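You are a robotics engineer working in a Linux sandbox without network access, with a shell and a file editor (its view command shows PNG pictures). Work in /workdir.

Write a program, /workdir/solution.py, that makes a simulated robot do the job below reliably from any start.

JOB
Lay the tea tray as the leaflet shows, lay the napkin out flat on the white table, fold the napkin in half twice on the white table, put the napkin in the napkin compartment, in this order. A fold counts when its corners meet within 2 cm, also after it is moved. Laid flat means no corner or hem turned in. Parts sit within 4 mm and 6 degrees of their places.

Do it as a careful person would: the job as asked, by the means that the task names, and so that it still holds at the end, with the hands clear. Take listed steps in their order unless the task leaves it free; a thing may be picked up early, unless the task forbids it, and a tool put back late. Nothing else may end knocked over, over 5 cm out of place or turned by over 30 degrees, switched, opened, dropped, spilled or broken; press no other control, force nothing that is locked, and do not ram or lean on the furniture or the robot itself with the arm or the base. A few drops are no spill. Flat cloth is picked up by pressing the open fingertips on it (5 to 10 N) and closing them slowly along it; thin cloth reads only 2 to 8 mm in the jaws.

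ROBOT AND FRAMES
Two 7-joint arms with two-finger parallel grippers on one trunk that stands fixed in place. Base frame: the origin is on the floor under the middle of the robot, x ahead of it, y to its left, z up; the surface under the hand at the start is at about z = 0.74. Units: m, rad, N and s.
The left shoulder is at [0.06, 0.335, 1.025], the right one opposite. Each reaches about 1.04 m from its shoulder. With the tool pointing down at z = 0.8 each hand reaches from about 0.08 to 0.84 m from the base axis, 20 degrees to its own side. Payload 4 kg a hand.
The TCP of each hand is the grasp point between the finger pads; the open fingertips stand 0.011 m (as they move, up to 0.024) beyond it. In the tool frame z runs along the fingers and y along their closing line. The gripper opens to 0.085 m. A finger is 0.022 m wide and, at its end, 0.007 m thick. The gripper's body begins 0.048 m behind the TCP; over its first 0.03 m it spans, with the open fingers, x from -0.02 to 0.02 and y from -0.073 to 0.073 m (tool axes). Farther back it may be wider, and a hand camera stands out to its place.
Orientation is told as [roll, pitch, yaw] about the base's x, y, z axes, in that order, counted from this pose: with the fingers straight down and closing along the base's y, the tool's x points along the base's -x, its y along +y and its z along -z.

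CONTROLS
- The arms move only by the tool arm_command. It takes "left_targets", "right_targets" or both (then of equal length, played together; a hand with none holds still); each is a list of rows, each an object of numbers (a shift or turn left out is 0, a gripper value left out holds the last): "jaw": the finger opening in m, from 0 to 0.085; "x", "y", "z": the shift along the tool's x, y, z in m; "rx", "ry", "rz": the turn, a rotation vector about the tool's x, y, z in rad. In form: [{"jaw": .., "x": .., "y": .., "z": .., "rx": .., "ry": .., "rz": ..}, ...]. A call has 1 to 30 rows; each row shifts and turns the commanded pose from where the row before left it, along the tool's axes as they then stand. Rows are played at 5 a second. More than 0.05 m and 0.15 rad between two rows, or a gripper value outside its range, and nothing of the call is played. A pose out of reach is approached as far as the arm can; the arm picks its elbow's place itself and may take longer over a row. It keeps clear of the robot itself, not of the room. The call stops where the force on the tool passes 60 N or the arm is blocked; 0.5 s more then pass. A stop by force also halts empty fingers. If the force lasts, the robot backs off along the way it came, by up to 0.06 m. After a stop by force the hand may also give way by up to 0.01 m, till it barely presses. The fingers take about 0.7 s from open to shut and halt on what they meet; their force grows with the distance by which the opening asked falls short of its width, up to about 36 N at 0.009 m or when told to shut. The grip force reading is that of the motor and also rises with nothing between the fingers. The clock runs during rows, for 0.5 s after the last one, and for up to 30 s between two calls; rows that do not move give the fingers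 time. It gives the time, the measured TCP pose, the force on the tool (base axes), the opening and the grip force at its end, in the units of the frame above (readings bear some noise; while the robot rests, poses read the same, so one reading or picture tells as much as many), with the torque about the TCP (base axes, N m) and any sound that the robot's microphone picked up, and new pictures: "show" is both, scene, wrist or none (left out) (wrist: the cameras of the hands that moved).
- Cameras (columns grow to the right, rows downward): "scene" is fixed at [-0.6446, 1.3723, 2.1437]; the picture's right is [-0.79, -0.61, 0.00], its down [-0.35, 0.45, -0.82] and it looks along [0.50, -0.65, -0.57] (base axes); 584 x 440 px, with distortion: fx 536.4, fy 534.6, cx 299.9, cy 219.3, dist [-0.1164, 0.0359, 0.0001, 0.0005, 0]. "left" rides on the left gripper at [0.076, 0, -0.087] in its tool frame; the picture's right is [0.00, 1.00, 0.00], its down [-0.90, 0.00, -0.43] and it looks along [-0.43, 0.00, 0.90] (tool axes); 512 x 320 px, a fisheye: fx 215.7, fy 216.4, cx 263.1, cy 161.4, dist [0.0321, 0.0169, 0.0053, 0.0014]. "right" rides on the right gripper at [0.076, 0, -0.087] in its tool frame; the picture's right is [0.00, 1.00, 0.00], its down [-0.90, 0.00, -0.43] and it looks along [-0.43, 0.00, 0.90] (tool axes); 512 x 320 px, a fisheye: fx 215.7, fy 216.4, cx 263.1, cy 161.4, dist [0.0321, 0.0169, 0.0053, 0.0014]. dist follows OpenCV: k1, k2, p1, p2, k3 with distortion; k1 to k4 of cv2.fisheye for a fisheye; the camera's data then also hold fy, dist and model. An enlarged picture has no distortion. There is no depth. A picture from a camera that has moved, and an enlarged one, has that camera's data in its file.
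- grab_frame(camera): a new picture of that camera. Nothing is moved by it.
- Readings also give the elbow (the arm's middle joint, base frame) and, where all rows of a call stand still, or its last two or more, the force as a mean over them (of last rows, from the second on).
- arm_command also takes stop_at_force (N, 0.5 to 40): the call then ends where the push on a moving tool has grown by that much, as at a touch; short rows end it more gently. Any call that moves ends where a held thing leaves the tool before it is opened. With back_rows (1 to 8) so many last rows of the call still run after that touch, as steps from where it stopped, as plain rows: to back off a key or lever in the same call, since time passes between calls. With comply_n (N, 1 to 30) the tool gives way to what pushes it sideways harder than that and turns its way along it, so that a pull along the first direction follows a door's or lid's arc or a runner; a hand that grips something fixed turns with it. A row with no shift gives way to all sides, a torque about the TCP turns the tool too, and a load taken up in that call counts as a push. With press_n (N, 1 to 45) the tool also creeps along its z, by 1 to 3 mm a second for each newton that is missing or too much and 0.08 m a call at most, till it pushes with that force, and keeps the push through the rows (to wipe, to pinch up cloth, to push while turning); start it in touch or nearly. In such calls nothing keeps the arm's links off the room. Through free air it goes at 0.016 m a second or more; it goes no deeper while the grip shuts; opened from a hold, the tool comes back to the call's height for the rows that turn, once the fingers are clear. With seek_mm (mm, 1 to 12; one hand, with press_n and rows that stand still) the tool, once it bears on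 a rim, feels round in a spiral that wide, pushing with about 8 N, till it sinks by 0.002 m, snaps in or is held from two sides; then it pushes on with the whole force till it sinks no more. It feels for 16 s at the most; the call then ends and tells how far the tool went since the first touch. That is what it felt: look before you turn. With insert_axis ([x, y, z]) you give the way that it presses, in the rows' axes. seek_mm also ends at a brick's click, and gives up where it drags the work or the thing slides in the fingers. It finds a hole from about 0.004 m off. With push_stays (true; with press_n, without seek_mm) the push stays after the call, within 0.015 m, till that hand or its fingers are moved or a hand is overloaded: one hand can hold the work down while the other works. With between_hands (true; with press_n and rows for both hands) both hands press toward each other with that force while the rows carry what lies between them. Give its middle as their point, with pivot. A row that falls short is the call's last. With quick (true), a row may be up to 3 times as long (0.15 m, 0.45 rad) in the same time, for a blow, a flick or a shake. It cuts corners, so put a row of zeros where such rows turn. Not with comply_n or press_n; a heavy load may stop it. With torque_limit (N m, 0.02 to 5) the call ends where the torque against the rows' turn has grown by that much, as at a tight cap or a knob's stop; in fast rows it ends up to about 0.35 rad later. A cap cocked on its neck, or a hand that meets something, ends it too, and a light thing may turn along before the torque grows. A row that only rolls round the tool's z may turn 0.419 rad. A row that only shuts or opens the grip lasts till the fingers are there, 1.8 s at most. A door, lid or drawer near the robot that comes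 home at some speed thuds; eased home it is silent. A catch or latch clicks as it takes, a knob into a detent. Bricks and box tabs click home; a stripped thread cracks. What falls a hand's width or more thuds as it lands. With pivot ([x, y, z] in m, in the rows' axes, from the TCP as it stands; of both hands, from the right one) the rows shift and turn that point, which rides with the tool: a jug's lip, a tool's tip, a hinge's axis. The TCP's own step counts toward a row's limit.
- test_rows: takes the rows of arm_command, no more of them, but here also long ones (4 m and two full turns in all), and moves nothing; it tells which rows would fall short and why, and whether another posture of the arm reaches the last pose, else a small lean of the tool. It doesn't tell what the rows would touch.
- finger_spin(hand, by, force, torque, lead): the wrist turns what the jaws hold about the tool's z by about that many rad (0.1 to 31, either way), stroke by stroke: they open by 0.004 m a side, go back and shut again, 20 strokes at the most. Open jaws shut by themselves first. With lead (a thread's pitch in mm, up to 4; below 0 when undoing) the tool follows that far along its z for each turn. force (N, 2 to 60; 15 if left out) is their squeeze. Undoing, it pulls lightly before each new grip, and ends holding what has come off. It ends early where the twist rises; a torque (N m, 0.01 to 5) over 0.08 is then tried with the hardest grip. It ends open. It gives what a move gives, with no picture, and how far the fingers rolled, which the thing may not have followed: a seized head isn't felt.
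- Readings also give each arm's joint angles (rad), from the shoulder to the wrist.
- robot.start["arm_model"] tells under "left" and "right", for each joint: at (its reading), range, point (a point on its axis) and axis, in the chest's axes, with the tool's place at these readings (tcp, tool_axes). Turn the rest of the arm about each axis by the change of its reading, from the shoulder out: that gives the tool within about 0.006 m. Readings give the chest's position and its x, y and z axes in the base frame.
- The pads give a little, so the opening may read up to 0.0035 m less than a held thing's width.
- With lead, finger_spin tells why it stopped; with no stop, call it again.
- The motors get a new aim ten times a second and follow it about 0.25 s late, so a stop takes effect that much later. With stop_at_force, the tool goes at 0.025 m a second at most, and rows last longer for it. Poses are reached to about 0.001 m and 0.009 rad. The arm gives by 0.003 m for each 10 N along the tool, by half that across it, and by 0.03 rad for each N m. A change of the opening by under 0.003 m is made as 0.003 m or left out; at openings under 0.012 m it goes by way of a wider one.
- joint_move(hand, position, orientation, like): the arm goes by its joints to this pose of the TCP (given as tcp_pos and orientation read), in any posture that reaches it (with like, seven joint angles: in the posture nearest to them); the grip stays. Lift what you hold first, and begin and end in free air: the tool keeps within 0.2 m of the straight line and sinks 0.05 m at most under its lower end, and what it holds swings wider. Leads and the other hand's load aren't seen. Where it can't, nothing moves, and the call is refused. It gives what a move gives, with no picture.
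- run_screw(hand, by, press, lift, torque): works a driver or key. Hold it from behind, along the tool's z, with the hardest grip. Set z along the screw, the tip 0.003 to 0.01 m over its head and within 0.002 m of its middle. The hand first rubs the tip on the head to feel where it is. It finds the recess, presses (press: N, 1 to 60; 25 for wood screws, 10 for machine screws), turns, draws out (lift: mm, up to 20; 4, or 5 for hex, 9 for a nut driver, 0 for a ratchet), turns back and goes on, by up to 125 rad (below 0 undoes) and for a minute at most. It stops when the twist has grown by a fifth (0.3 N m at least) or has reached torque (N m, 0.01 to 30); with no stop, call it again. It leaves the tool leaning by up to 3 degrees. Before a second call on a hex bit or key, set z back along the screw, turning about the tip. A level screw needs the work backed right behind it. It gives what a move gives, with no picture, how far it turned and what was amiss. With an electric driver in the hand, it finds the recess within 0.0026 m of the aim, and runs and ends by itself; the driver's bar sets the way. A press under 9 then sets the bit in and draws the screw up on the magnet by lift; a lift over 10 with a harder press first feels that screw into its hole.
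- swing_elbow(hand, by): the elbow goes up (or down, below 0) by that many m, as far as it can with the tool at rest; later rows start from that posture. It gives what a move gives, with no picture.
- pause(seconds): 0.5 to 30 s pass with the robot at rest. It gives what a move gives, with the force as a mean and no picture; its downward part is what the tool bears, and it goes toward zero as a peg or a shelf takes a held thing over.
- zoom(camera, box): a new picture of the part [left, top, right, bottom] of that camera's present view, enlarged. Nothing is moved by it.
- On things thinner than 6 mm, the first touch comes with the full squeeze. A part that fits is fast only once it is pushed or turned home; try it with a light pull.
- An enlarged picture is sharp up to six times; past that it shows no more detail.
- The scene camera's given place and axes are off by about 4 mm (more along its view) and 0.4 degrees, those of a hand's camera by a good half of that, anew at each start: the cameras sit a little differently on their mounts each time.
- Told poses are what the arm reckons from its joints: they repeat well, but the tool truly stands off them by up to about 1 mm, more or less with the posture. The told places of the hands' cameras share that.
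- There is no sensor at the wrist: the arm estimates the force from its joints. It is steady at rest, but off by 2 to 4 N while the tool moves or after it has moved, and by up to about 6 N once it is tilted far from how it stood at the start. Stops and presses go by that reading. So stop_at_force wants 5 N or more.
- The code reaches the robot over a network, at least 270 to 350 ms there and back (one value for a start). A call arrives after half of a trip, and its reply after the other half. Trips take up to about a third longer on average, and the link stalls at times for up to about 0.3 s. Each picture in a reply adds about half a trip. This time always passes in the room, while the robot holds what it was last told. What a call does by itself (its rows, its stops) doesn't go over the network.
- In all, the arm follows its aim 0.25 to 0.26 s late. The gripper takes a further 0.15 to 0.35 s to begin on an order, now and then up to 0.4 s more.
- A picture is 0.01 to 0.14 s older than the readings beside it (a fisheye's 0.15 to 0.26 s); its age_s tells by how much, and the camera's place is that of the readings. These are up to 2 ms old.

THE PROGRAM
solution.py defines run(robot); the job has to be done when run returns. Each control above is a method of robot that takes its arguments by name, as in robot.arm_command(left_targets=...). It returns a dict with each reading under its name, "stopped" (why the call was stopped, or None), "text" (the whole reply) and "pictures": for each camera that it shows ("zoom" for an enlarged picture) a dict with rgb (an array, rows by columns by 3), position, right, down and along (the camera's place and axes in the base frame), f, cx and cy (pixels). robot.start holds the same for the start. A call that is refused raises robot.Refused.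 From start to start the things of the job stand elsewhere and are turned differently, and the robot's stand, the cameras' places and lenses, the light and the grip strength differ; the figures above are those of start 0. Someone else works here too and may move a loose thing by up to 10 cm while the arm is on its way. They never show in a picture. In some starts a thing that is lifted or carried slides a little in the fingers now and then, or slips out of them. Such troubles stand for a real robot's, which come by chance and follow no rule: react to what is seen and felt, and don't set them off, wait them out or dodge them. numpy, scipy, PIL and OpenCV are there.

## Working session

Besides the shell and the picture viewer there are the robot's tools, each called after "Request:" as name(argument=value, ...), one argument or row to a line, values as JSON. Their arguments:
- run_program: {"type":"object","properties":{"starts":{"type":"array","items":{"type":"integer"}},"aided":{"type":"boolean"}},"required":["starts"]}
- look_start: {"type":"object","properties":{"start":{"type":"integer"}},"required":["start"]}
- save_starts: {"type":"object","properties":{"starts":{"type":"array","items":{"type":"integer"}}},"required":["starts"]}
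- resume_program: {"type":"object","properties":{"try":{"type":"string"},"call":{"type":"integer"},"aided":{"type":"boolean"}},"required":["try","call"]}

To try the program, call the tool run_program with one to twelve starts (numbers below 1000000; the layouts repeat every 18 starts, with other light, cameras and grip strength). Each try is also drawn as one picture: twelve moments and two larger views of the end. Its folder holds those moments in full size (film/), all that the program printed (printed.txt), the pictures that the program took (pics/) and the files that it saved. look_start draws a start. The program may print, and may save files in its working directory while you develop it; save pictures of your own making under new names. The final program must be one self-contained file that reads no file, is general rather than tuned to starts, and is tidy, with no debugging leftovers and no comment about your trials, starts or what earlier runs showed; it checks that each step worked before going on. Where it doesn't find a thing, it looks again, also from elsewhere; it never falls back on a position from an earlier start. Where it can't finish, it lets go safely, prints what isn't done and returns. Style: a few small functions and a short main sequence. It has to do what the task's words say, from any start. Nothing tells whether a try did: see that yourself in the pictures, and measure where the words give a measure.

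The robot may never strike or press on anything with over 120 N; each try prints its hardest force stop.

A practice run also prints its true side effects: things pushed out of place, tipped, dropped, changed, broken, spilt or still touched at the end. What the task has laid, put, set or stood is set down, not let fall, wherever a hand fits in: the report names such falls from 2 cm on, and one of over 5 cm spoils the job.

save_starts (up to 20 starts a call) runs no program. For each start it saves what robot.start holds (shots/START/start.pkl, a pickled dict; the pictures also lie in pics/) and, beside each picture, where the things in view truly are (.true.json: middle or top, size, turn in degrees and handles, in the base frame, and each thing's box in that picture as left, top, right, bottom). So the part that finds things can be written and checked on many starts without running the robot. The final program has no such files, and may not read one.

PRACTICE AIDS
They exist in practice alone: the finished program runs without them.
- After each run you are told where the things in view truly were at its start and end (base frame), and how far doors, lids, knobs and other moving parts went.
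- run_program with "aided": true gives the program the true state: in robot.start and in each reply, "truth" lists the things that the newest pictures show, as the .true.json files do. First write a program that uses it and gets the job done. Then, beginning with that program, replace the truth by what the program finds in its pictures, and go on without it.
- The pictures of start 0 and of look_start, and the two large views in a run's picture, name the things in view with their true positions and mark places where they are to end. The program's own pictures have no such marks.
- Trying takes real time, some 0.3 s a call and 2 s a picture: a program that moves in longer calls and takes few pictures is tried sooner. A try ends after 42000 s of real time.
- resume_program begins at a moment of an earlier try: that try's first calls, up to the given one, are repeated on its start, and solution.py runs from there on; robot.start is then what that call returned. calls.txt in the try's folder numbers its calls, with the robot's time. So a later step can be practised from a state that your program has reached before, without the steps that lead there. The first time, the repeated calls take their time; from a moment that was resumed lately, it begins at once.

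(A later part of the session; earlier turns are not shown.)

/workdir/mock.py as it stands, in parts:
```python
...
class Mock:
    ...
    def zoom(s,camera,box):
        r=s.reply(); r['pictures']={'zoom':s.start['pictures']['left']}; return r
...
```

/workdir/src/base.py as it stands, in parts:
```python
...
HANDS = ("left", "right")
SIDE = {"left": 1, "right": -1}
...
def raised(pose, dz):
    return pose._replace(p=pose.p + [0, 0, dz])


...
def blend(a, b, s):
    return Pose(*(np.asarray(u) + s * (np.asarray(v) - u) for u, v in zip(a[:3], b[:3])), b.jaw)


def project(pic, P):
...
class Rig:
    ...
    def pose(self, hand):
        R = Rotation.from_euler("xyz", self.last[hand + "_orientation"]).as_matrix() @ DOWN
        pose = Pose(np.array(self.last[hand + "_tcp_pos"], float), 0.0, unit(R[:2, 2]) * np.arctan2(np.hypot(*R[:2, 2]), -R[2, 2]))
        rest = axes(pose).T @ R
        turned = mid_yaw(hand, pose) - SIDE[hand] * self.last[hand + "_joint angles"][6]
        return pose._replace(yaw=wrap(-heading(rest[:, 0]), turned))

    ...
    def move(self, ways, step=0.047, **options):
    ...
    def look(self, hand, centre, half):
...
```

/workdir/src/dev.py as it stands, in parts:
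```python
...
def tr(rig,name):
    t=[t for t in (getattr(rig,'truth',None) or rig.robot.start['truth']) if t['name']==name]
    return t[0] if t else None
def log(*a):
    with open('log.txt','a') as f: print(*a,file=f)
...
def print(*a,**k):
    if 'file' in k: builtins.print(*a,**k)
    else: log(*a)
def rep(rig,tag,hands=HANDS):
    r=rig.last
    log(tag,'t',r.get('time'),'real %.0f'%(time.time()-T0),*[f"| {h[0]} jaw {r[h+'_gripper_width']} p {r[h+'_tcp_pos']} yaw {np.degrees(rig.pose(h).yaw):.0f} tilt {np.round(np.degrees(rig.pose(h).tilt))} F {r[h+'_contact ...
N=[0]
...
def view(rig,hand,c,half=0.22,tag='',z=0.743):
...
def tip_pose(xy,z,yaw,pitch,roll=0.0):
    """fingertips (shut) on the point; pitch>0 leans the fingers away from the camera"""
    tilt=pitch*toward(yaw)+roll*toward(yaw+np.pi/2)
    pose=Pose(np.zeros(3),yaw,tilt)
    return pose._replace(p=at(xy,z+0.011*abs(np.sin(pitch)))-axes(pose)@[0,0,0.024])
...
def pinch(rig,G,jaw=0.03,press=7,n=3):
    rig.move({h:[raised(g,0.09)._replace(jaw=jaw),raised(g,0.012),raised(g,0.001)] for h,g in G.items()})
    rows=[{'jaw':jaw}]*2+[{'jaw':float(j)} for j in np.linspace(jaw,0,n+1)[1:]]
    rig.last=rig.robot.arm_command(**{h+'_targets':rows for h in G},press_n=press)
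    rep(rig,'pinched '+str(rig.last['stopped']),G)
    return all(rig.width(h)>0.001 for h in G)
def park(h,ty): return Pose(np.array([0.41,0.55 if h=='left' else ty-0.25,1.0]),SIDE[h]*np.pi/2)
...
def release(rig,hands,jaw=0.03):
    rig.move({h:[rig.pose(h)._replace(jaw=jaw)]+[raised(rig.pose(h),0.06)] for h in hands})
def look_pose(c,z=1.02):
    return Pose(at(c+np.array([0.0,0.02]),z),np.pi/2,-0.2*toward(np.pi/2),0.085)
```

View /workdir/tmp/a.png

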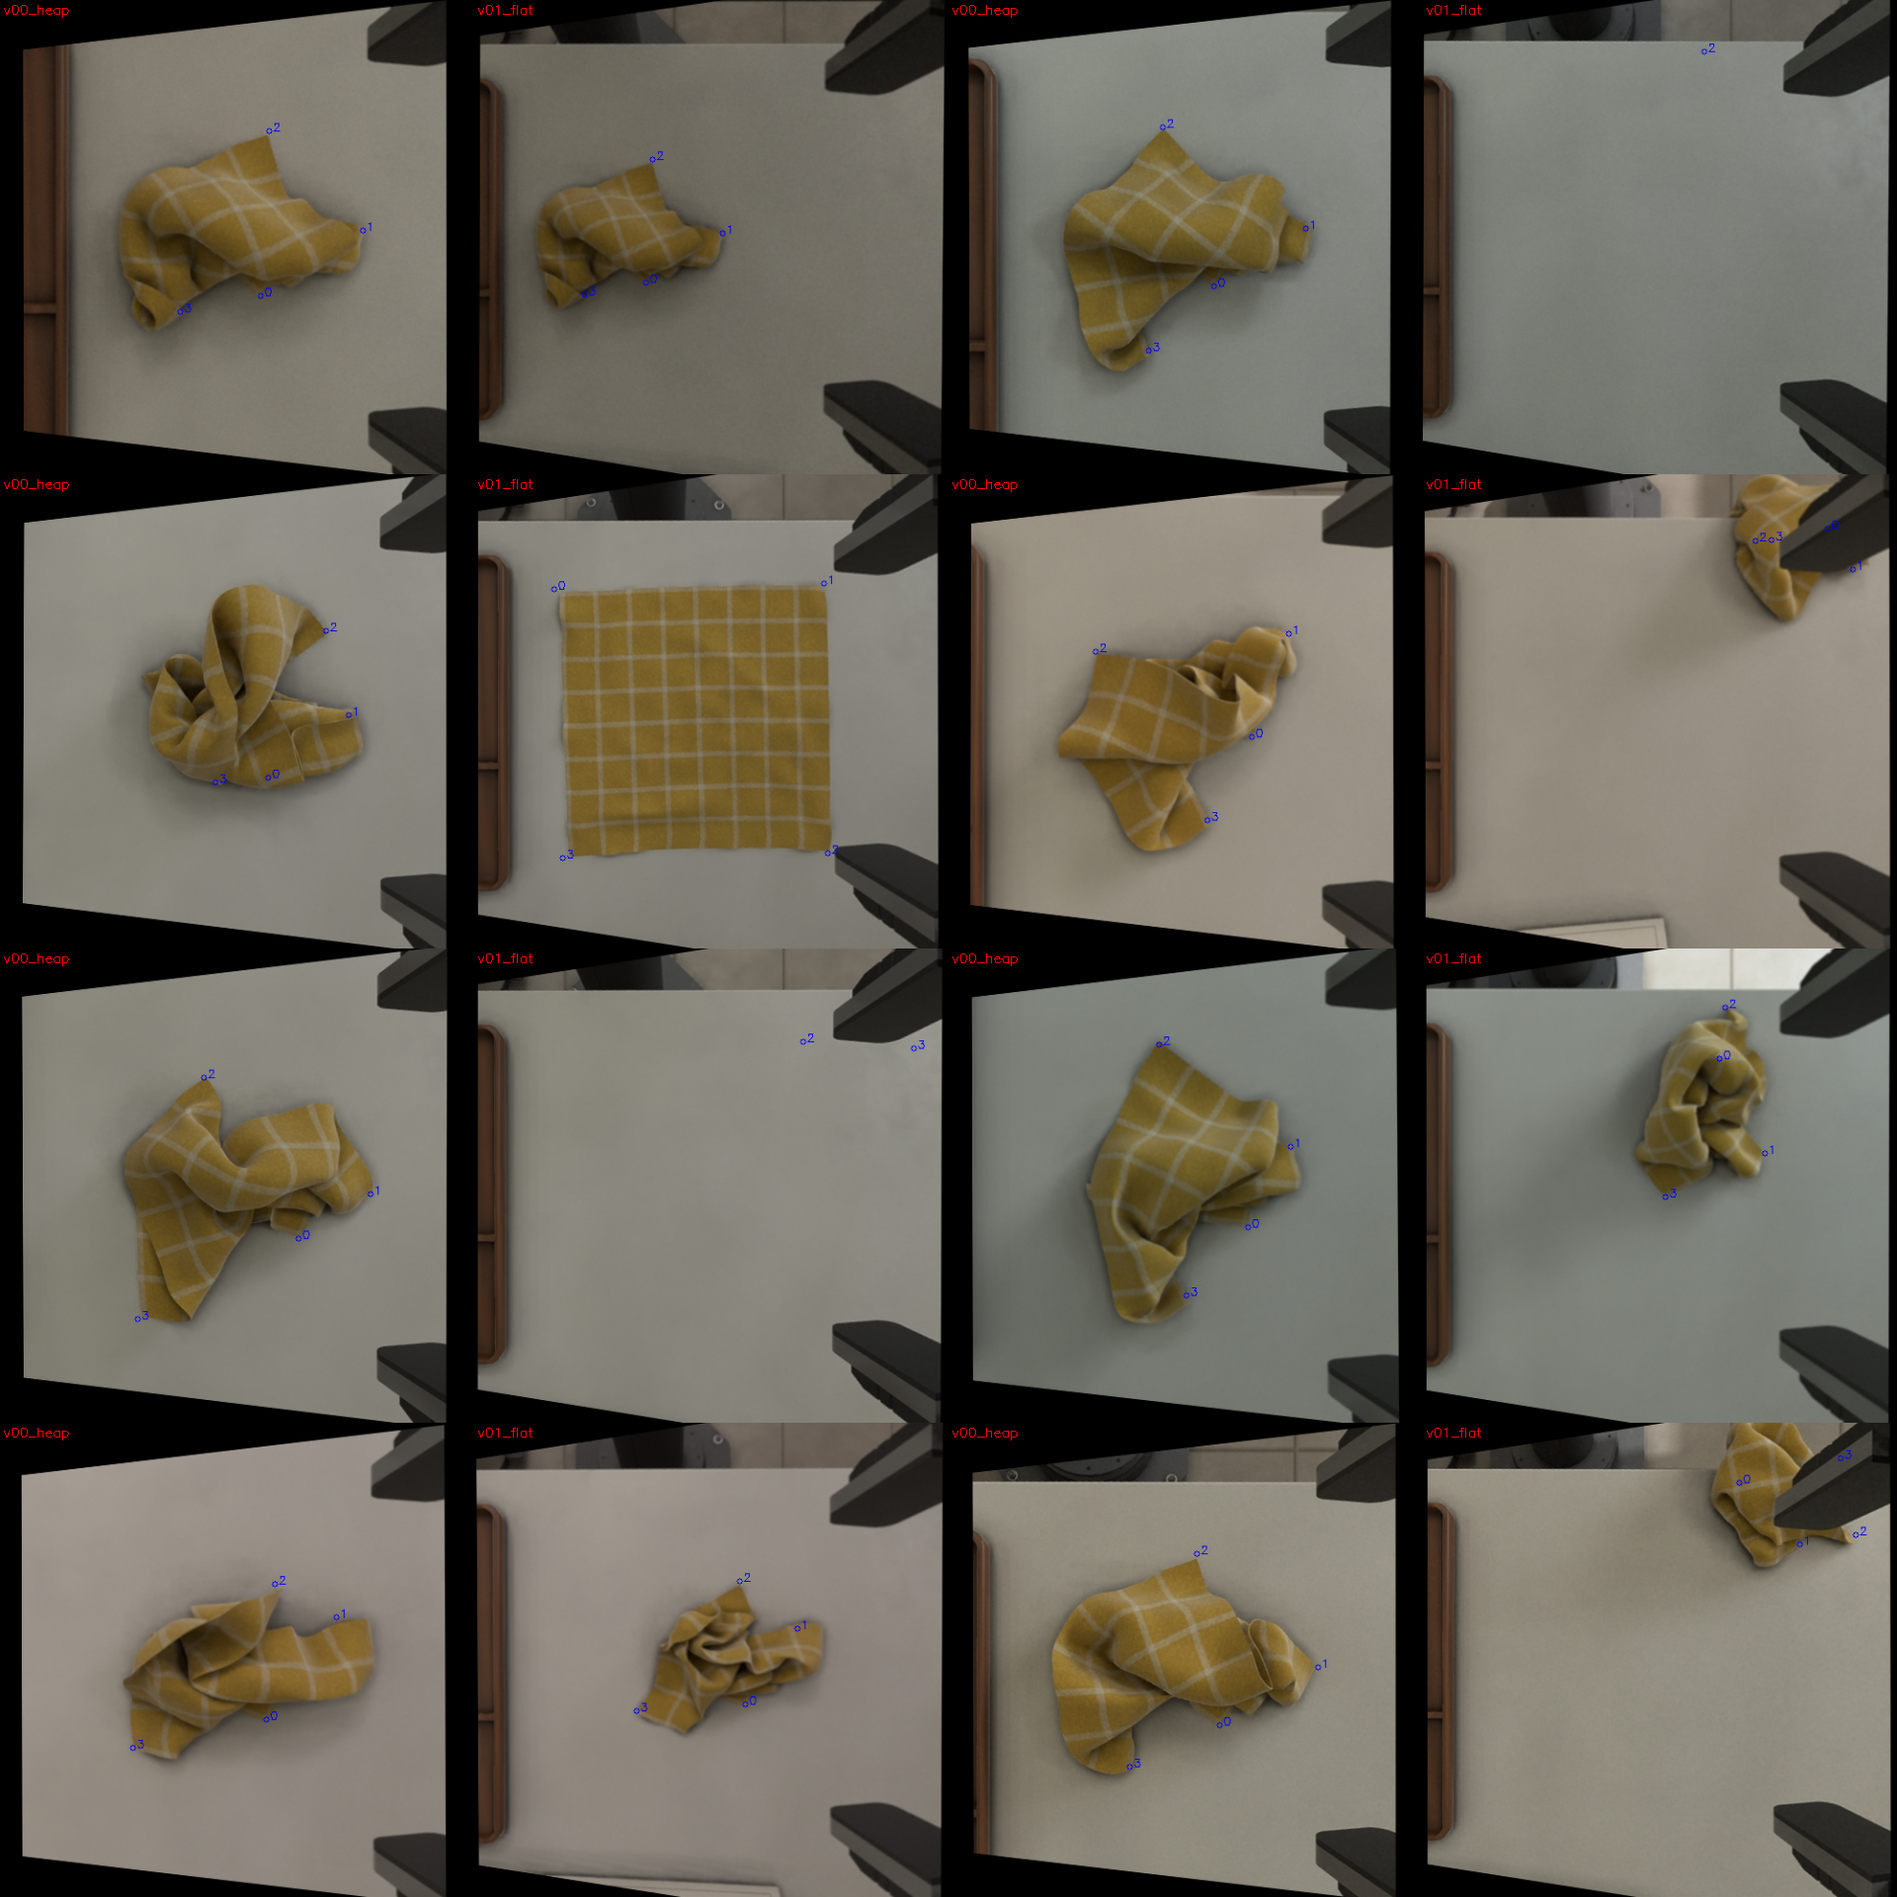

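```bash
cd /workdir; ls; cat src/base.py
```

```text
meas.py
mock.py
mont.py
pics
runs
shots
show.sh
solution.py
src
start0
tmp
tools_mont.py
import time
from collections import namedtuple

import cv2
import numpy as np
from scipy.spatial.transform import Rotation

HANDS = ("left", "right")
SIDE = {"left": 1, "right": -1}
SHOULDER = {h: np.array([0.06, 0.335 * SIDE[h], 1.025]) for h in HANDS}
WRIST = 0.31          # TCP to wrist centre
REACH = 0.715         # shoulder to wrist centre, with the elbow still bent
DOWN = np.diag([-1.0, 1.0, -1.0])
TABLE_Z = 0.74

# tilt is a level vector: the way the fingers lean, as long as the angle
Pose = namedtuple("Pose", "p yaw tilt jaw", defaults=((0.0, 0.0), None))


def unit(v):
    return np.asarray(v, float) / (np.linalg.norm(v) + 1e-12)


def heading(v):
    return float(np.arctan2(v[1], v[0]))


def toward(angle):
    return np.array([np.cos(angle), np.sin(angle)])


def wrap(a, middle=0.0, period=2 * np.pi):
    return (a - middle + period / 2) % period - period / 2 + middle


def at(xy, z):
    return np.array([xy[0], xy[1], z])


def raised(pose, dz):
    return pose._replace(p=pose.p + [0, 0, dz])


def axes(pose):
    lean = Rotation.from_rotvec([pose.tilt[1], -pose.tilt[0], 0.0])
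    return (lean * Rotation.from_euler("z", pose.yaw)).as_matrix() @ DOWN


def arm_span(hand, pose):
    """From the shoulder to the wrist centre."""
    return pose.p - WRIST * axes(pose)[:, 2] - SHOULDER[hand]


def mid_yaw(hand, pose):
    """The yaw at which the wrist is in the middle of its range."""
    return heading(arm_span(hand, pose)) + np.pi * SIDE[hand]


def in_reach(hand, pose):
    """The pose, leaned away from the shoulder as far as the arm needs."""
    out = unit((pose.p - SHOULDER[hand])[:2])
    while np.linalg.norm(arm_span(hand, pose)) > REACH and np.linalg.norm(pose.tilt) < 1.3:
        pose = pose._replace(tilt=pose.tilt + 0.004 * out)
    return pose


def blend(a, b, s):
    return Pose(*(np.asarray(u) + s * (np.asarray(v) - u) for u, v in zip(a[:3], b[:3])), b.jaw)


def project(pic, P):
    P = np.asarray(P, float).reshape(-1, 3) - pic["position"]
    X = P @ np.array([pic["right"], pic["down"], pic["along"]]).T
    model = pic.get("model")
    if model == "fisheye":
        r = np.hypot(X[:, 0], X[:, 1]) + 1e-12
        t = np.arctan2(r, X[:, 2])
        k = pic["dist"]
        s = t * (1 + k[0] * t**2 + k[1] * t**4 + k[2] * t**6 + k[3] * t**8) / r
        x, y = X[:, 0] * s, X[:, 1] * s
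    else:
        x, y = X[:, 0] / X[:, 2], X[:, 1] / X[:, 2]
        if model == "radial":
            k1, k2, p1, p2, k3 = pic["dist"]
            r2 = x * x + y * y
            s = 1 + k1 * r2 + k2 * r2**2 + k3 * r2**3
            x, y = x * s + 2 * p1 * x * y + p2 * (r2 + 2 * x * x), y * s + p1 * (r2 + 2 * y * y) + 2 * p2 * x * y
    return np.stack([pic["f"] * x + pic["cx"], pic.get("fy", pic["f"]) * y + pic["cy"]], 1)

class Plan:
    """A picture redrawn as a map of a level plane: rows run along x, columns along y."""
    def __init__(self, pic, centre, half, z, res=0.001):
        n = int(round(half / res))
        self.res, self.origin = res, np.asarray(centre[:2], float) - n * res
        g = np.arange(2 * n + 1) * res
        self.x, self.y = np.meshgrid(g + self.origin[0], g + self.origin[1], indexing="ij")
        uv = project(pic, np.stack([self.x, self.y, np.full_like(self.x, z)], -1)).reshape(*self.x.shape, 2).astype(np.float32)
        self.rgb = cv2.remap(pic["rgb"], uv, None, cv2.INTER_LINEAR).astype(np.float32)
    def to_xy(self, ij):
        return self.origin + np.asarray(ij, float) * self.res
    def to_ij(self, xy):
        return (np.asarray(xy, float)[..., :2] - self.origin) / self.res

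class Rig:
    def __init__(self, robot):
        self.robot = robot
        self.last = robot.start

    def pose(self, hand):
        R = Rotation.from_euler("xyz", self.last[hand + "_orientation"]).as_matrix() @ DOWN
        pose = Pose(np.array(self.last[hand + "_tcp_pos"], float), 0.0, unit(R[:2, 2]) * np.arctan2(np.hypot(*R[:2, 2]), -R[2, 2]))
        rest = axes(pose).T @ R
        turned = mid_yaw(hand, pose) - SIDE[hand] * self.last[hand + "_joint angles"][6]
        return pose._replace(yaw=wrap(-heading(rest[:, 0]), turned))

    def width(self, hand):
        return self.last[hand + "_gripper_width"]

    def rows(self, ways, step):
        """Rows that take the hands through their ways of poses, in step with each other."""
        ways = {h: [self.pose(h), *way] for h, way in ways.items()}
        rows = {h: [] for h in ways}
        now = {h: way[0] for h, way in ways.items()}
        for legs in zip(*(zip(way, way[1:]) for way in ways.values())):
            count = max(max(np.linalg.norm(b.p - a.p) / step, np.hypot(b.yaw - a.yaw, np.linalg.norm(np.subtract(b.tilt, a.tilt))) / 0.14) for a, b in legs)
            count = max(1, int(np.ceil(count)))
            while True:
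                stops = {h: [now[h]] + [in_reach(h, blend(a, b, (k + 1) / count)) for k in range(count)] for h, (a, b) in zip(ways, legs)}
                new = {h: [row_between(a, b) for a, b in zip(s, s[1:])] for h, s in stops.items()}
                if count > 90 or max(np.linalg.norm([r["rx"], r["ry"], r["rz"]]) for n in new.values() for r in n) < 0.148:
                    break
                count += 1
            for h in ways:
                rows[h] += new[h]
                now[h] = stops[h][-1]
        return rows

    def move(self, ways, step=0.047, **options):
        rows = self.rows(ways, step)
        for i in range(0, max(map(len, rows.values())), 30):
            self.last = self.robot.arm_command(**{h + "_targets": r[i:i + 30] for h, r in rows.items()}, **options)
            if self.last["stopped"]:
                print("STOPPED", self.last["stopped"])
                return False
        for h, way in ways.items():
            e = np.linalg.norm(self.pose(h).p - way[-1].p)
            if e > 0.008: print('  SHORT', h, round(e, 4), self.last[h + '_joint angles'], [l for l in self.last['text'].split('\n') if 'row' in l])
        return all(np.linalg.norm(self.pose(h).p - way[-1].p) < 0.008 for h, way in ways.items())

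    def go(self, hand, *way, **options):
        return self.move({hand: way}, **options)

    def look(self, hand, centre, half):
        pose = self.pose(hand)
        R = axes(pose)
        lens = dict(position=pose.p + R @ [0.076, 0, -0.087], right=R[:, 1], down=R @ [-0.902, 0, -0.431], along=R @ [-0.431, 0, 0.902],
                    f=215.7, cx=263.1, cy=161.4, model="fisheye", dist=[0.0321, 0.0169, 0.0053, 0.0014])
        a = np.linspace(0, 2 * np.pi, 16)
        uv = project(lens, centre + half * np.stack([np.cos(a), np.sin(a), 0 * a], 1))
        box = np.clip([*uv.min(0), *uv.max(0)], 0, [512, 320, 512, 320])
        r = self.robot.zoom(camera=hand, box=[int(b) for b in box])
        self.truth = r.get("truth")
        return r["pictures"]["zoom"]


def row_between(a, b):
    R = axes(a)
    move = (*(R.T @ (b.p - a.p)), *Rotation.from_matrix(R.T @ axes(b)).as_rotvec())
    row = dict(zip(("x", "y", "z", "rx", "ry", "rz"), map(float, move)))
    return row if b.jaw is None else {**row, "jaw": float(b.jaw)}


def settle_arms(rig):
    """Bring both arms into one known posture: elbows up, wrists in the middle of their range."""
    for h in ("right", "left"):
        s = SIDE[h]
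        rig.last = rig.robot.joint_move(hand=h, position=[0.41, 0.30 * s, 1.10], orientation=[0.0, 0.0, s * np.pi / 2],
                                        like=[0.1, 0.1, 0.0, 1.5, 0.0, 1.5, 1.5])
```

```bash
cd /workdir; cat src/dev.py; cat src/e5.py; cat mont.py show.sh; ls runs
```

```text
T0=time.time()
def tr(rig,name):
    t=[t for t in (getattr(rig,'truth',None) or rig.robot.start['truth']) if t['name']==name]
    return t[0] if t else None
def log(*a):
    with open('log.txt','a') as f: print(*a,file=f)
import builtins
def print(*a,**k):
    if 'file' in k: builtins.print(*a,**k)
    else: log(*a)
def rep(rig,tag,hands=HANDS):
    r=rig.last
    log(tag,'t',r.get('time'),'real %.0f'%(time.time()-T0),*[f"| {h[0]} jaw {r[h+'_gripper_width']} p {r[h+'_tcp_pos']} yaw {np.degrees(rig.pose(h).yaw):.0f} tilt {np.round(np.degrees(rig.pose(h).tilt))} F {r[h+'_contact_force']}" for h in hands])
N=[0]
def cloth_mask(plan):
    rgb=cv2.GaussianBlur(plan.rgb,(0,0),0.7)
    g=rgb.sum(2); sat=1-rgb.min(2)/(rgb.max(2)+1)
    white=np.median(rgb[(sat<0.25)&(g>200)],0)
    c=rgb/white
    m=((1-c[...,2]/(c[...,:2].mean(2)+1e-3))>0.35)&(c[...,0]<1.5*c[...,1])&(c[...,0]>0.3)
    m=cv2.morphologyEx(m.astype(np.uint8),cv2.MORPH_OPEN,np.ones((2,2),np.uint8))
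    m=cv2.morphologyEx(m,cv2.MORPH_CLOSE,cv2.getStructuringElement(cv2.MORPH_ELLIPSE,(11,11)))
    c=max(cv2.findContours(m,cv2.RETR_EXTERNAL,cv2.CHAIN_APPROX_NONE)[0],key=cv2.contourArea)
    m[:]=0; cv2.drawContours(m,[c],-1,1,-1)
    return m,plan.to_xy(c[:,0,::-1])
def view(rig,hand,c,half=0.22,tag='',z=0.743):
    pic=rig.look(hand,at(c,0.74),half)
    plan=Plan(pic,c,half+0.03,z,max(0.0004,min(0.001,(half+0.03)/250)))
    n=tr(rig,'napkin')
    im=np.ascontiguousarray(plan.rgb[...,::-1].astype(np.uint8))
    if n:
        log('  VIEW',N[0],tag,n['own_corners'],n['lies_open'],'top',n['top_z'])
        for k,q in enumerate(n['own_corners']):
            i,j=plan.to_ij(q); cv2.circle(im,(int(j),int(i)),3,(255,0,0),1); cv2.putText(im,str(k),(int(j)+4,int(i)),0,0.4,(255,0,0))
    cv2.imwrite(f'v{N[0]:02d}_{tag}.png',im); N[0]+=1
    return Plan(pic,c,half+0.03,z)
def inward(plan,m,q,r=0.03):
    w=(m>0)&(np.hypot(plan.x-q[0],plan.y-q[1])<r)
    return unit([plan.x[w].mean()-q[0],plan.y[w].mean()-q[1]]), w.sum()*1e-6/(np.pi*r*r)

BALLS=np.array([[0,0.02,-0.005,0.02],[0,-0.02,-0.005,0.02],[0,0.04,-0.06,0.027],[0,-0.04,-0.06,0.027],[0,0,-0.11,0.045],[0,0,-0.18,0.048],[0,0,-0.25,0.05],[0,0,-0.31,0.065],[0.076,0,-0.095,0.028],[0.06,0.025,-0.17,0.03],[0.06,-0.025,-0.17,0.03],[-0.05,0,-0.11,0.025]])
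def balls(pose):
    return pose.p+BALLS[:,:3]@axes(pose).T
def gap(a,b):
    return (np.linalg.norm(balls(a)[:,None]-balls(b),axis=2)-BALLS[:,3]-BALLS[:,3,None]).min()
def tip_pose(xy,z,yaw,pitch,roll=0.0):
    """fingertips (shut) on the point; pitch>0 leans the fingers away from the camera"""
    tilt=pitch*toward(yaw)+roll*toward(yaw+np.pi/2)
    pose=Pose(np.zeros(3),yaw,tilt)
    return pose._replace(p=at(xy,z+0.011*abs(np.sin(pitch)))-axes(pose)@[0,0,0.024])
def grip_options(hand,xy,closing,turn=0.0):
    out=[]
    for k in range(-3,4):
        yaw=wrap(closing+np.pi/2,0,np.pi)+k*np.pi
        for pitch in np.radians(np.arange(-40,36,5.0)):
            pose=tip_pose(xy,0.741,yaw,pitch)
            off=[abs(yaw+t-mid_yaw(hand,pose)) for t in (0,turn)]
            if np.linalg.norm(arm_span(hand,pose))<REACH-0.005 and off[0]<2.95:
                out.append((abs(pitch)+0.05*off[0]+3*max(0,off[1]-2.7),pose))
    return sorted(out,key=lambda o:o[0])
def choose(spots):
    opts={h:grip_options(h,*s) for h,s in spots.items()}
    if len(opts)==1: return {h:o[0][1] for h,o in opts.items()}
    c,a,b=min(((ca+cb+40*max(0,0.035-gap(a,b)),a,b) for ca,a in opts['left'] for cb,b in opts['right']),key=lambda o:o[0])
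    log('  choose cost %.2f gap %.3f'%(c,gap(a,b)))
    return {'left':a,'right':b}
def pinch(rig,G,jaw=0.03,press=7,n=3):
    rig.move({h:[raised(g,0.09)._replace(jaw=jaw),raised(g,0.012),raised(g,0.001)] for h,g in G.items()})
    rows=[{'jaw':jaw}]*2+[{'jaw':float(j)} for j in np.linspace(jaw,0,n+1)[1:]]
    rig.last=rig.robot.arm_command(**{h+'_targets':rows for h in G},press_n=press)
    rep(rig,'pinched '+str(rig.last['stopped']),G)
    return all(rig.width(h)>0.001 for h in G)
def park(h,ty): return Pose(np.array([0.41,0.55 if h=='left' else ty-0.25,1.0]),SIDE[h]*np.pi/2)
def over(c,z=1.02): return Pose(at(c+np.array([0.0,0.0]),z),np.pi/2,0.0*toward(0))._replace(p=at(c+np.array([0,-0.0]),z),tilt=-0.2*toward(np.pi/2))
def release(rig,hands,jaw=0.03):
    rig.move({h:[rig.pose(h)._replace(jaw=jaw)]+[raised(rig.pose(h),0.06)] for h in hands})
def look_pose(c,z=1.02):
    return Pose(at(c+np.array([0.0,0.02]),z),np.pi/2,-0.2*toward(np.pi/2),0.085)
def lay2(rig,tx,ty,dist,drop,yaws,xend=None):
    xend=xend or tx-0.02
    zt=0.765+drop+0.02
    x0=xend-drop-0.03
    def P(x,z): return {'left':Pose(np.array([x,ty+dist,z]),yaws['left']),'right':Pose(np.array([x,ty,z]),yaws['right'])}
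    def seq(*ps): return {h:[p[h] for p in ps] for h in HANDS}
    up={h:raised(rig.pose(h),0.12) for h in HANDS}
    ok=rig.move(seq(up,P(x0,zt)))
    rep(rig,'hung2')
    if ok: rig.move(seq(P(x0,zt-0.03),P(xend-0.05,0.80),P(xend,0.772)),step=0.04)
    rep(rig,'laid2')
def run(robot):
    rig = Rig(robot)
    tx,ty=tr(rig,'white table')['top'][:2]
    c=np.array(tr(rig,'napkin')['centre'][:2])
    settle_arms(rig)
    log(rig.last['left_joint angles'],rig.last['right_joint angles']); rep(rig,'settled')
    rig.move({'left':[look_pose(c,0.98)],'right':[park('right',ty)]})
    plan=view(rig,'left',c,0.15,'heap')
    m,cont=cloth_mask(plan)
    C=[]
    for q in tr(rig,'napkin')['own_corners']:
        q=np.array(q); k=np.argmin(np.linalg.norm(cont-q[:2],axis=1))
        d,f=inward(plan,m,cont[k])
        C.append((np.linalg.norm(cont[k]-q[:2])*30+f+(q[2]-0.741)*20,cont[k],d))
    k=min(range(4),key=lambda k:C[k][0]+C[k-1][0]+10*max(0,0.14-np.linalg.norm(C[k][1]-C[k-1][1])))
    pair=sorted([C[k],C[k-1]],key=lambda c:-(c[1][1]-0.3*c[1][0]))
    log('pair',k,pair)
    spots={h:(c[1]+0.022*c[2],heading(c[2])+np.pi/2,wrap(np.pi+SIDE[h]*np.pi/4-heading(c[2]))) for h,c in zip(HANDS,pair)}
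    G=choose(spots)
    rig.go('left',raised(G['left'],0.15))
    if pinch(rig,G):
        lay2(rig,tx,ty,0.245,0.265,{h:G[h].yaw+spots[h][2] for h in HANDS})
    release(rig,HANDS)
    c=np.array([tx-0.15,ty+0.13])
    rig.move({'left':[look_pose(c)],'right':[park('right',ty)]})
    view(rig,'left',c,0.21,'flat')
    rep(rig,'end')
import sys,cv2,numpy as np,glob
def mont(files,out,cols=3,size=None,label=True):
    ims=[]
    for f in files:
        im=cv2.imread(f) if isinstance(f,str) else f
        if size: 
            s=size/max(im.shape[:2]); im=cv2.resize(im,None,fx=s,fy=s,interpolation=cv2.INTER_AREA if s<1 else cv2.INTER_CUBIC)
        if label and isinstance(f,str): cv2.putText(im,f.split('/')[-1][:-4],(3,14),0,0.45,(0,0,255),1)
        ims.append(im)
    h=max(i.shape[0] for i in ims); w=max(i.shape[1] for i in ims)
    rows=(len(ims)+cols-1)//cols
    M=np.zeros((rows*h,min(cols,len(ims))*w,3),np.uint8)
    for k,im in enumerate(ims):
        M[k//cols*h:k//cols*h+im.shape[0],k%cols*w:k%cols*w+im.shape[1]]=im
    cv2.imwrite(out,M)
if __name__=='__main__':
    cols=int(sys.argv[1]); size=int(sys.argv[2])
    mont(sys.argv[3:],'tmp/a.png',cols,size or None)
#!/bin/bash
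# show.sh N [cols] [size]: last N runs
cd /workdir; date
ds=$(ls -d runs/*|tail -$1)
python3 mont.py ${2:-4} ${3:-0} $(for d in $ds; do ls $d/v*.png; done)
echo $ds
002_start1
003_start7
004_start7
005_start7
006_start1
006_start14
006_start7
006_start9
007_start7
008_start0
008_start1
008_start12
008_start13
008_start14
008_start16
008_start8
008_start9
```

View /workdir/start0/pics/000_scene.png

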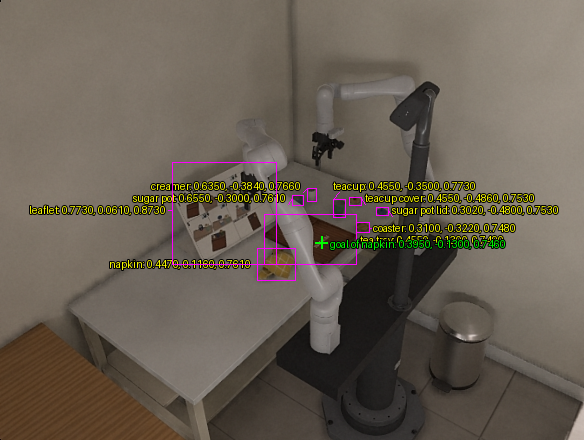

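```bash
cd /workdir; cat runs/008_start12/log.txt; cat runs/008_start12/calls.txt | cut -c1-200; python3 -c "
import json
d=json.load(open('shots/0/pics/000_scene.true.json'))
for t in (d if isinstance(d,list) else d.get('things',d)): print(t)
" | cut -c1-700
```

```text
[0.045, 0.094, -0.038, 1.585, 0.002, 1.464, 1.489] [0.12, 0.091, 0.04, 1.588, -0.002, 1.463, 1.491]
settled t 9.9 real 15 | l jaw 0.0852 p [0.4099, 0.2997, 1.1001] yaw 90 tilt [-0. -0.] F [1.1, 0.3, -0.3] | r jaw 0.0852 p [0.4098, -0.2999, 1.1001] yaw -90 tilt [-0. -0.] F [0.8, 0.5, 0.5]
  VIEW 0 heap [[0.541, 0.122, 0.741], [0.493, 0.183, 0.76], [0.429, 0.166, 0.743], [0.544, 0.082, 0.757]] 0.21 top 0.815
pair 3 [(np.float64(0.32429423129571733), array([0.43 , 0.166]), array([-0.03826061, -0.99926779])), (np.float64(0.783255122861271), array([0.543, 0.082]), array([-0.93683171,  0.34978042]))]
  choose cost 0.50 gap 0.038
pinched None t 35.5 real 150 | l jaw 0.0016 p [0.4307, 0.1437, 0.7657] yaw 268 tilt [ 0. -0.] F [1.7, 0.8, 6.8] | r jaw 0.0032 p [0.5272, 0.0903, 0.7673] yaw -200 tilt [-18.   8.] F [0.2, 1.0, 8.1]
hung2 t 38.5 real 176 | l jaw 0.0016 p [0.3296, 0.212, 1.0485] yaw 225 tilt [-0. -0.] F [0.2, -7.1, -0.7] | r jaw 0.0019 p [0.33, -0.0283, 1.0476] yaw -225 tilt [-0.  0.] F [-0.2, 8.0, 0.9]
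laid2 t 41.7 real 197 | l jaw 0.0016 p [0.6228, 0.2119, 0.772] yaw 225 tilt [-0. -0.] F [-0.1, -7.1, 0.1] | r jaw 0.0019 p [0.6235, -0.029, 0.7746] yaw -225 tilt [ 0. -0.] F [0.4, 7.3, -0.6]
  VIEW 1 flat [[0.372, -0.059, 0.741], [0.366, 0.215, 0.741], [0.639, 0.219, 0.741], [0.644, -0.05, 0.741]] 0.98 top 0.748
end t 50.0 real 223 | l jaw 0.0852 p [0.4937, 0.1213, 1.0205] yaw 90 tilt [  0. -11.] F [1.5, 1.2, 0.0] | r jaw 0.0295 p [0.4105, -0.281, 0.999] yaw -90 tilt [ 0. -0.] F [0.6, 1.4, -0.4]
1 5.8 s joint_move
2 9.9 s joint_move
3 12.5 s arm_command
4 12.8 s zoom
5 18.8 s arm_command
6 23.2 s arm_command
7 35.5 s arm_command
8 38.5 s arm_command
9 41.7 s arm_command
10 45.7 s arm_command
11 50.0 s arm_command
12 50.4 s zoom
{'name': 'coaster', 'centre': [0.31, -0.322, 0.748], 'size': [0.058, 0.058, 0.016], 'yaw': 69.0, 'tilt': 0, 'foot_top_z': [0.74, 0.756], 'box': [356, 222, 369, 232]}
{'name': 'teacup', 'centre': [0.455, -0.35, 0.773], 'size': [0.055, 0.054, 0.066], 'yaw': 64.0, 'tilt': 0, 'foot_top_z': [0.74, 0.806], 'box': [333, 199, 345, 217]}
{'name': 'teacup cover', 'centre': [0.455, -0.486, 0.753], 'size': [0.056, 0.056, 0.027], 'yaw': 114.0, 'tilt': 0, 'foot_top_z': [0.74, 0.767], 'box': [349, 197, 361, 205]}
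{'name': 'sugar pot', 'centre': [0.655, -0.3, 0.761], 'size': [0.05, 0.049, 0.042], 'yaw': -74.0, 'tilt': 0, 'foot_top_z': [0.74, 0.782], 'box': [292, 195, 303, 205]}
{'name': 'sugar pot lid', 'centre': [0.302, -0.48, 0.753], 'size': [0.05, 0.05, 0.027], 'yaw': 175.0, 'tilt': 0, 'foot_top_z': [0.74, 0.767], 'box': [376, 207, 388, 215]}
{'name': 'creamer', 'centre': [0.635, -0.384, 0.766], 'size': [0.04, 0.04, 0.052], 'yaw': 82.0, 'tilt': 0, 'foot_top_z': [0.74, 0.792], 'box': [307, 188, 316, 201]}
{'name': 'napkin', 'centre': [0.447, 0.116, 0.761], 'corners': [[0.367, 0.141, 0.741], [0.416, 0.037, 0.763], [0.509, 0.051, 0.753], [0.466, 0.205, 0.743]], 'top_z': 0.804, 'own_corners': [[0.492, 0.134, 0.741], [0.442, 0.212, 0.745], [0.367, 0.141, 0.741], [0.504, 0.073, 0.741]], 'lies_open': 0.21, 'box': [257, 248, 295, 280]}
{'name': 'white table', 'top': [0.595, 0.07, 0.74], 'size': [1.38, 0.68], 'yaw': 90.0}
{'name': 'napkin compartment', 'top': [0.395, -0.13, 0.746], 'size': [0.224, 0.198], 'yaw': -90.0}
{'name': 'leaflet', 'centre': [0.773, 0.061, 0.873], 'size': [0.42, 0.193, 0.265], 'yaw': -95.0, 'tilt': 0, 'foot_top_z': [0.74, 1.005], 'box': [172, 162, 276, 264]}
{'name': 'tea tray', 'centre': [0.455, -0.13, 0.749], 'size': [0.24, 0.335, 0.018], 'yaw': -90.0, 'tilt': 0, 'foot_top_z': [0.74, 0.758], 'box': [264, 214, 356, 264]}
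```

```bash
cd /workdir; cat >> src/dev.py <<'EOF'
import os
def variant(n):
    for k in range(1000):
        try:
            os.mkdir(f'/workdir/tmp/var/{k}'); return k%n
        except FileExistsError: pass
        except Exception as e:
            log('no counter',e); return int(time.time()*1000)%n
def snap(rig,cam,c,half,tag):
    if cam=='scene':
        if not hasattr(rig,'scene'): rig.scene=rig.robot.grab_frame(camera='scene')['pictures']['scene']
        a=np.linspace(0,6.3,16)
        uv=project(rig.scene,np.r_[c+half*np.stack([np.cos(a),np.sin(a),0*a],1),[c+[0,0,half]]])
        pic=rig.robot.zoom(camera='scene',box=[int(b) for b in np.clip([*uv.min(0),*uv.max(0)],0,[584,440,584,440])])['pictures']['zoom']
    else: pic=rig.look(cam,c,half)
    cv2.imwrite(f'v{N[0]:02d}_{tag}.png',pic['rgb'][...,::-1]); N[0]+=1
def own(rig): return np.array(tr(rig,'napkin')['own_corners'])[:,:2]
EOF
cat > src/e6.py <<'EOF'
def run(robot):
    rig = Rig(robot)
    v=variant(3); log('variant',v)
    c=np.array([0.505,0.08])
    view(rig,'left',c,0.21,'flat')
    C=own(rig)
    src={'left':C[2],'right':C[3]}; dst={'left':C[1],'right':C[0]}
    G={};D={}
    for h in HANDS:
        s=SIDE[h]
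        ins,yaw=[((0.015,0.015),s*np.pi*5/4),((0.008,0.016),s*np.pi),((0.016,0.008),s*np.pi*3/2)][v]
        G[h]=tip_pose(src[h]-[ins[0],s*ins[1]],0.741,yaw,0)
        D[h]=tip_pose(dst[h]+[ins[0],-s*ins[1]],0.747,yaw,0)
    rig.move({h:[raised(G[h],0.15)] for h in HANDS})
    pinch(rig,G)
    rig.move({h:[raised(rig.pose(h),0.03)] for h in HANDS})
    for h in HANDS: snap(rig,h,G[h].p,0.05,'pinch')
    def arc(h,t):
        p=blend(G[h],D[h],(1-np.cos(t))/2)
        return p._replace(p=p.p+[0,-SIDE[h]*0.004*np.sin(t),0.10*np.sin(t)])
    rig.move({h:[arc(h,t) for t in np.linspace(0.5,np.pi-0.1,9)] for h in HANDS})
    rep(rig,'over')
    for h in HANDS: snap(rig,h,D[h].p,0.06,'over')
    rig.move({h:[D[h]] for h in HANDS})
    release(rig,HANDS)
    rig.move({'left':[look_pose(c,0.98)],'right':[park('right',-0.03)]})
    view(rig,'left',c-[0.05,0],0.17,'fold')
    rep(rig,'end')
EOF
cat > mk.sh <<'EOF'
#!/bin/bash
cd /workdir; rm -rf tmp/var; mkdir -p tmp/var; chmod 777 tmp/var
cat src/base.py src/dev.py $(for f in "$@"; do echo src/$f.py; done) > solution.py; python3 -m py_compile solution.py; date
EOF
chmod +x mk.sh; ./mk.sh e6
```

```text
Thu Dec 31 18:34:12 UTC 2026
```

Request:
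resume_program(
  try="008_start12",
  call=12,
  aided=true,
)

```text
start 12: the program ran to its end; ended at 80 s after 14 calls; force stops 0; side effects: none; picture: runs/009_start12/film.png
truly, at the start (base frame, m): coaster middle [0.543, -0.565, 0.748], turned -109.0 degrees; teacup middle [0.568, -0.47, 0.773], turned 114.0 degrees; teacup cover middle [0.372, -0.51, 0.753], turned 176.0 degrees; sugar pot middle [0.716, -0.43, 0.761], turned 135.0 degrees; sugar pot lid middle [0.648, -0.561, 0.753], turned 82.0 degrees; creamer middle [0.4, -0.396, 0.766], turned -74.0 degrees; napkin middle [0.49, 0.098, 0.764], its own corners [[0.541, 0.122, 0.741], [0.493, 0.183, 0.76], [0.429, 0.166, 0.743], [0.544, 0.082, 0.757]], 21% lying open; white table top [0.645, -0.03, 0.74], turned 90.0 degrees; napkin compartment top [0.445, -0.23, 0.746], turned -90.0 degrees; tea tray middle [0.505, -0.23, 0.749], turned -90.0 degrees; leaflet middle [0.842, -0.164, 0.873], turned -93.0 degrees
truly, at the end (base frame, m): coaster middle [0.543, -0.565, 0.748], turned -109.0 degrees; teacup middle [0.568, -0.47, 0.773], turned 114.0 degrees; teacup cover middle [0.372, -0.51, 0.753], turned 176.0 degrees; sugar pot middle [0.716, -0.43, 0.761], turned 135.0 degrees; sugar pot lid middle [0.648, -0.561, 0.753], turned 82.0 degrees; creamer middle [0.4, -0.396, 0.766], turned -74.0 degrees; napkin middle [0.461, 0.094, 0.744], its own corners [[0.387, -0.064, 0.741], [0.37, 0.21, 0.741], [0.377, 0.202, 0.767], [0.604, 0.076, 0.741]], 59% lying open; white table top [0.645, -0.03, 0.74], turned 90.0 degrees; napkin compartment top [0.445, -0.23, 0.746], turned -90.0 degrees; tea tray middle [0.505, -0.23, 0.749], turned -90.0 degrees; leaflet middle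 [0.842, -0.164, 0.873], turned -93.0 degrees
```

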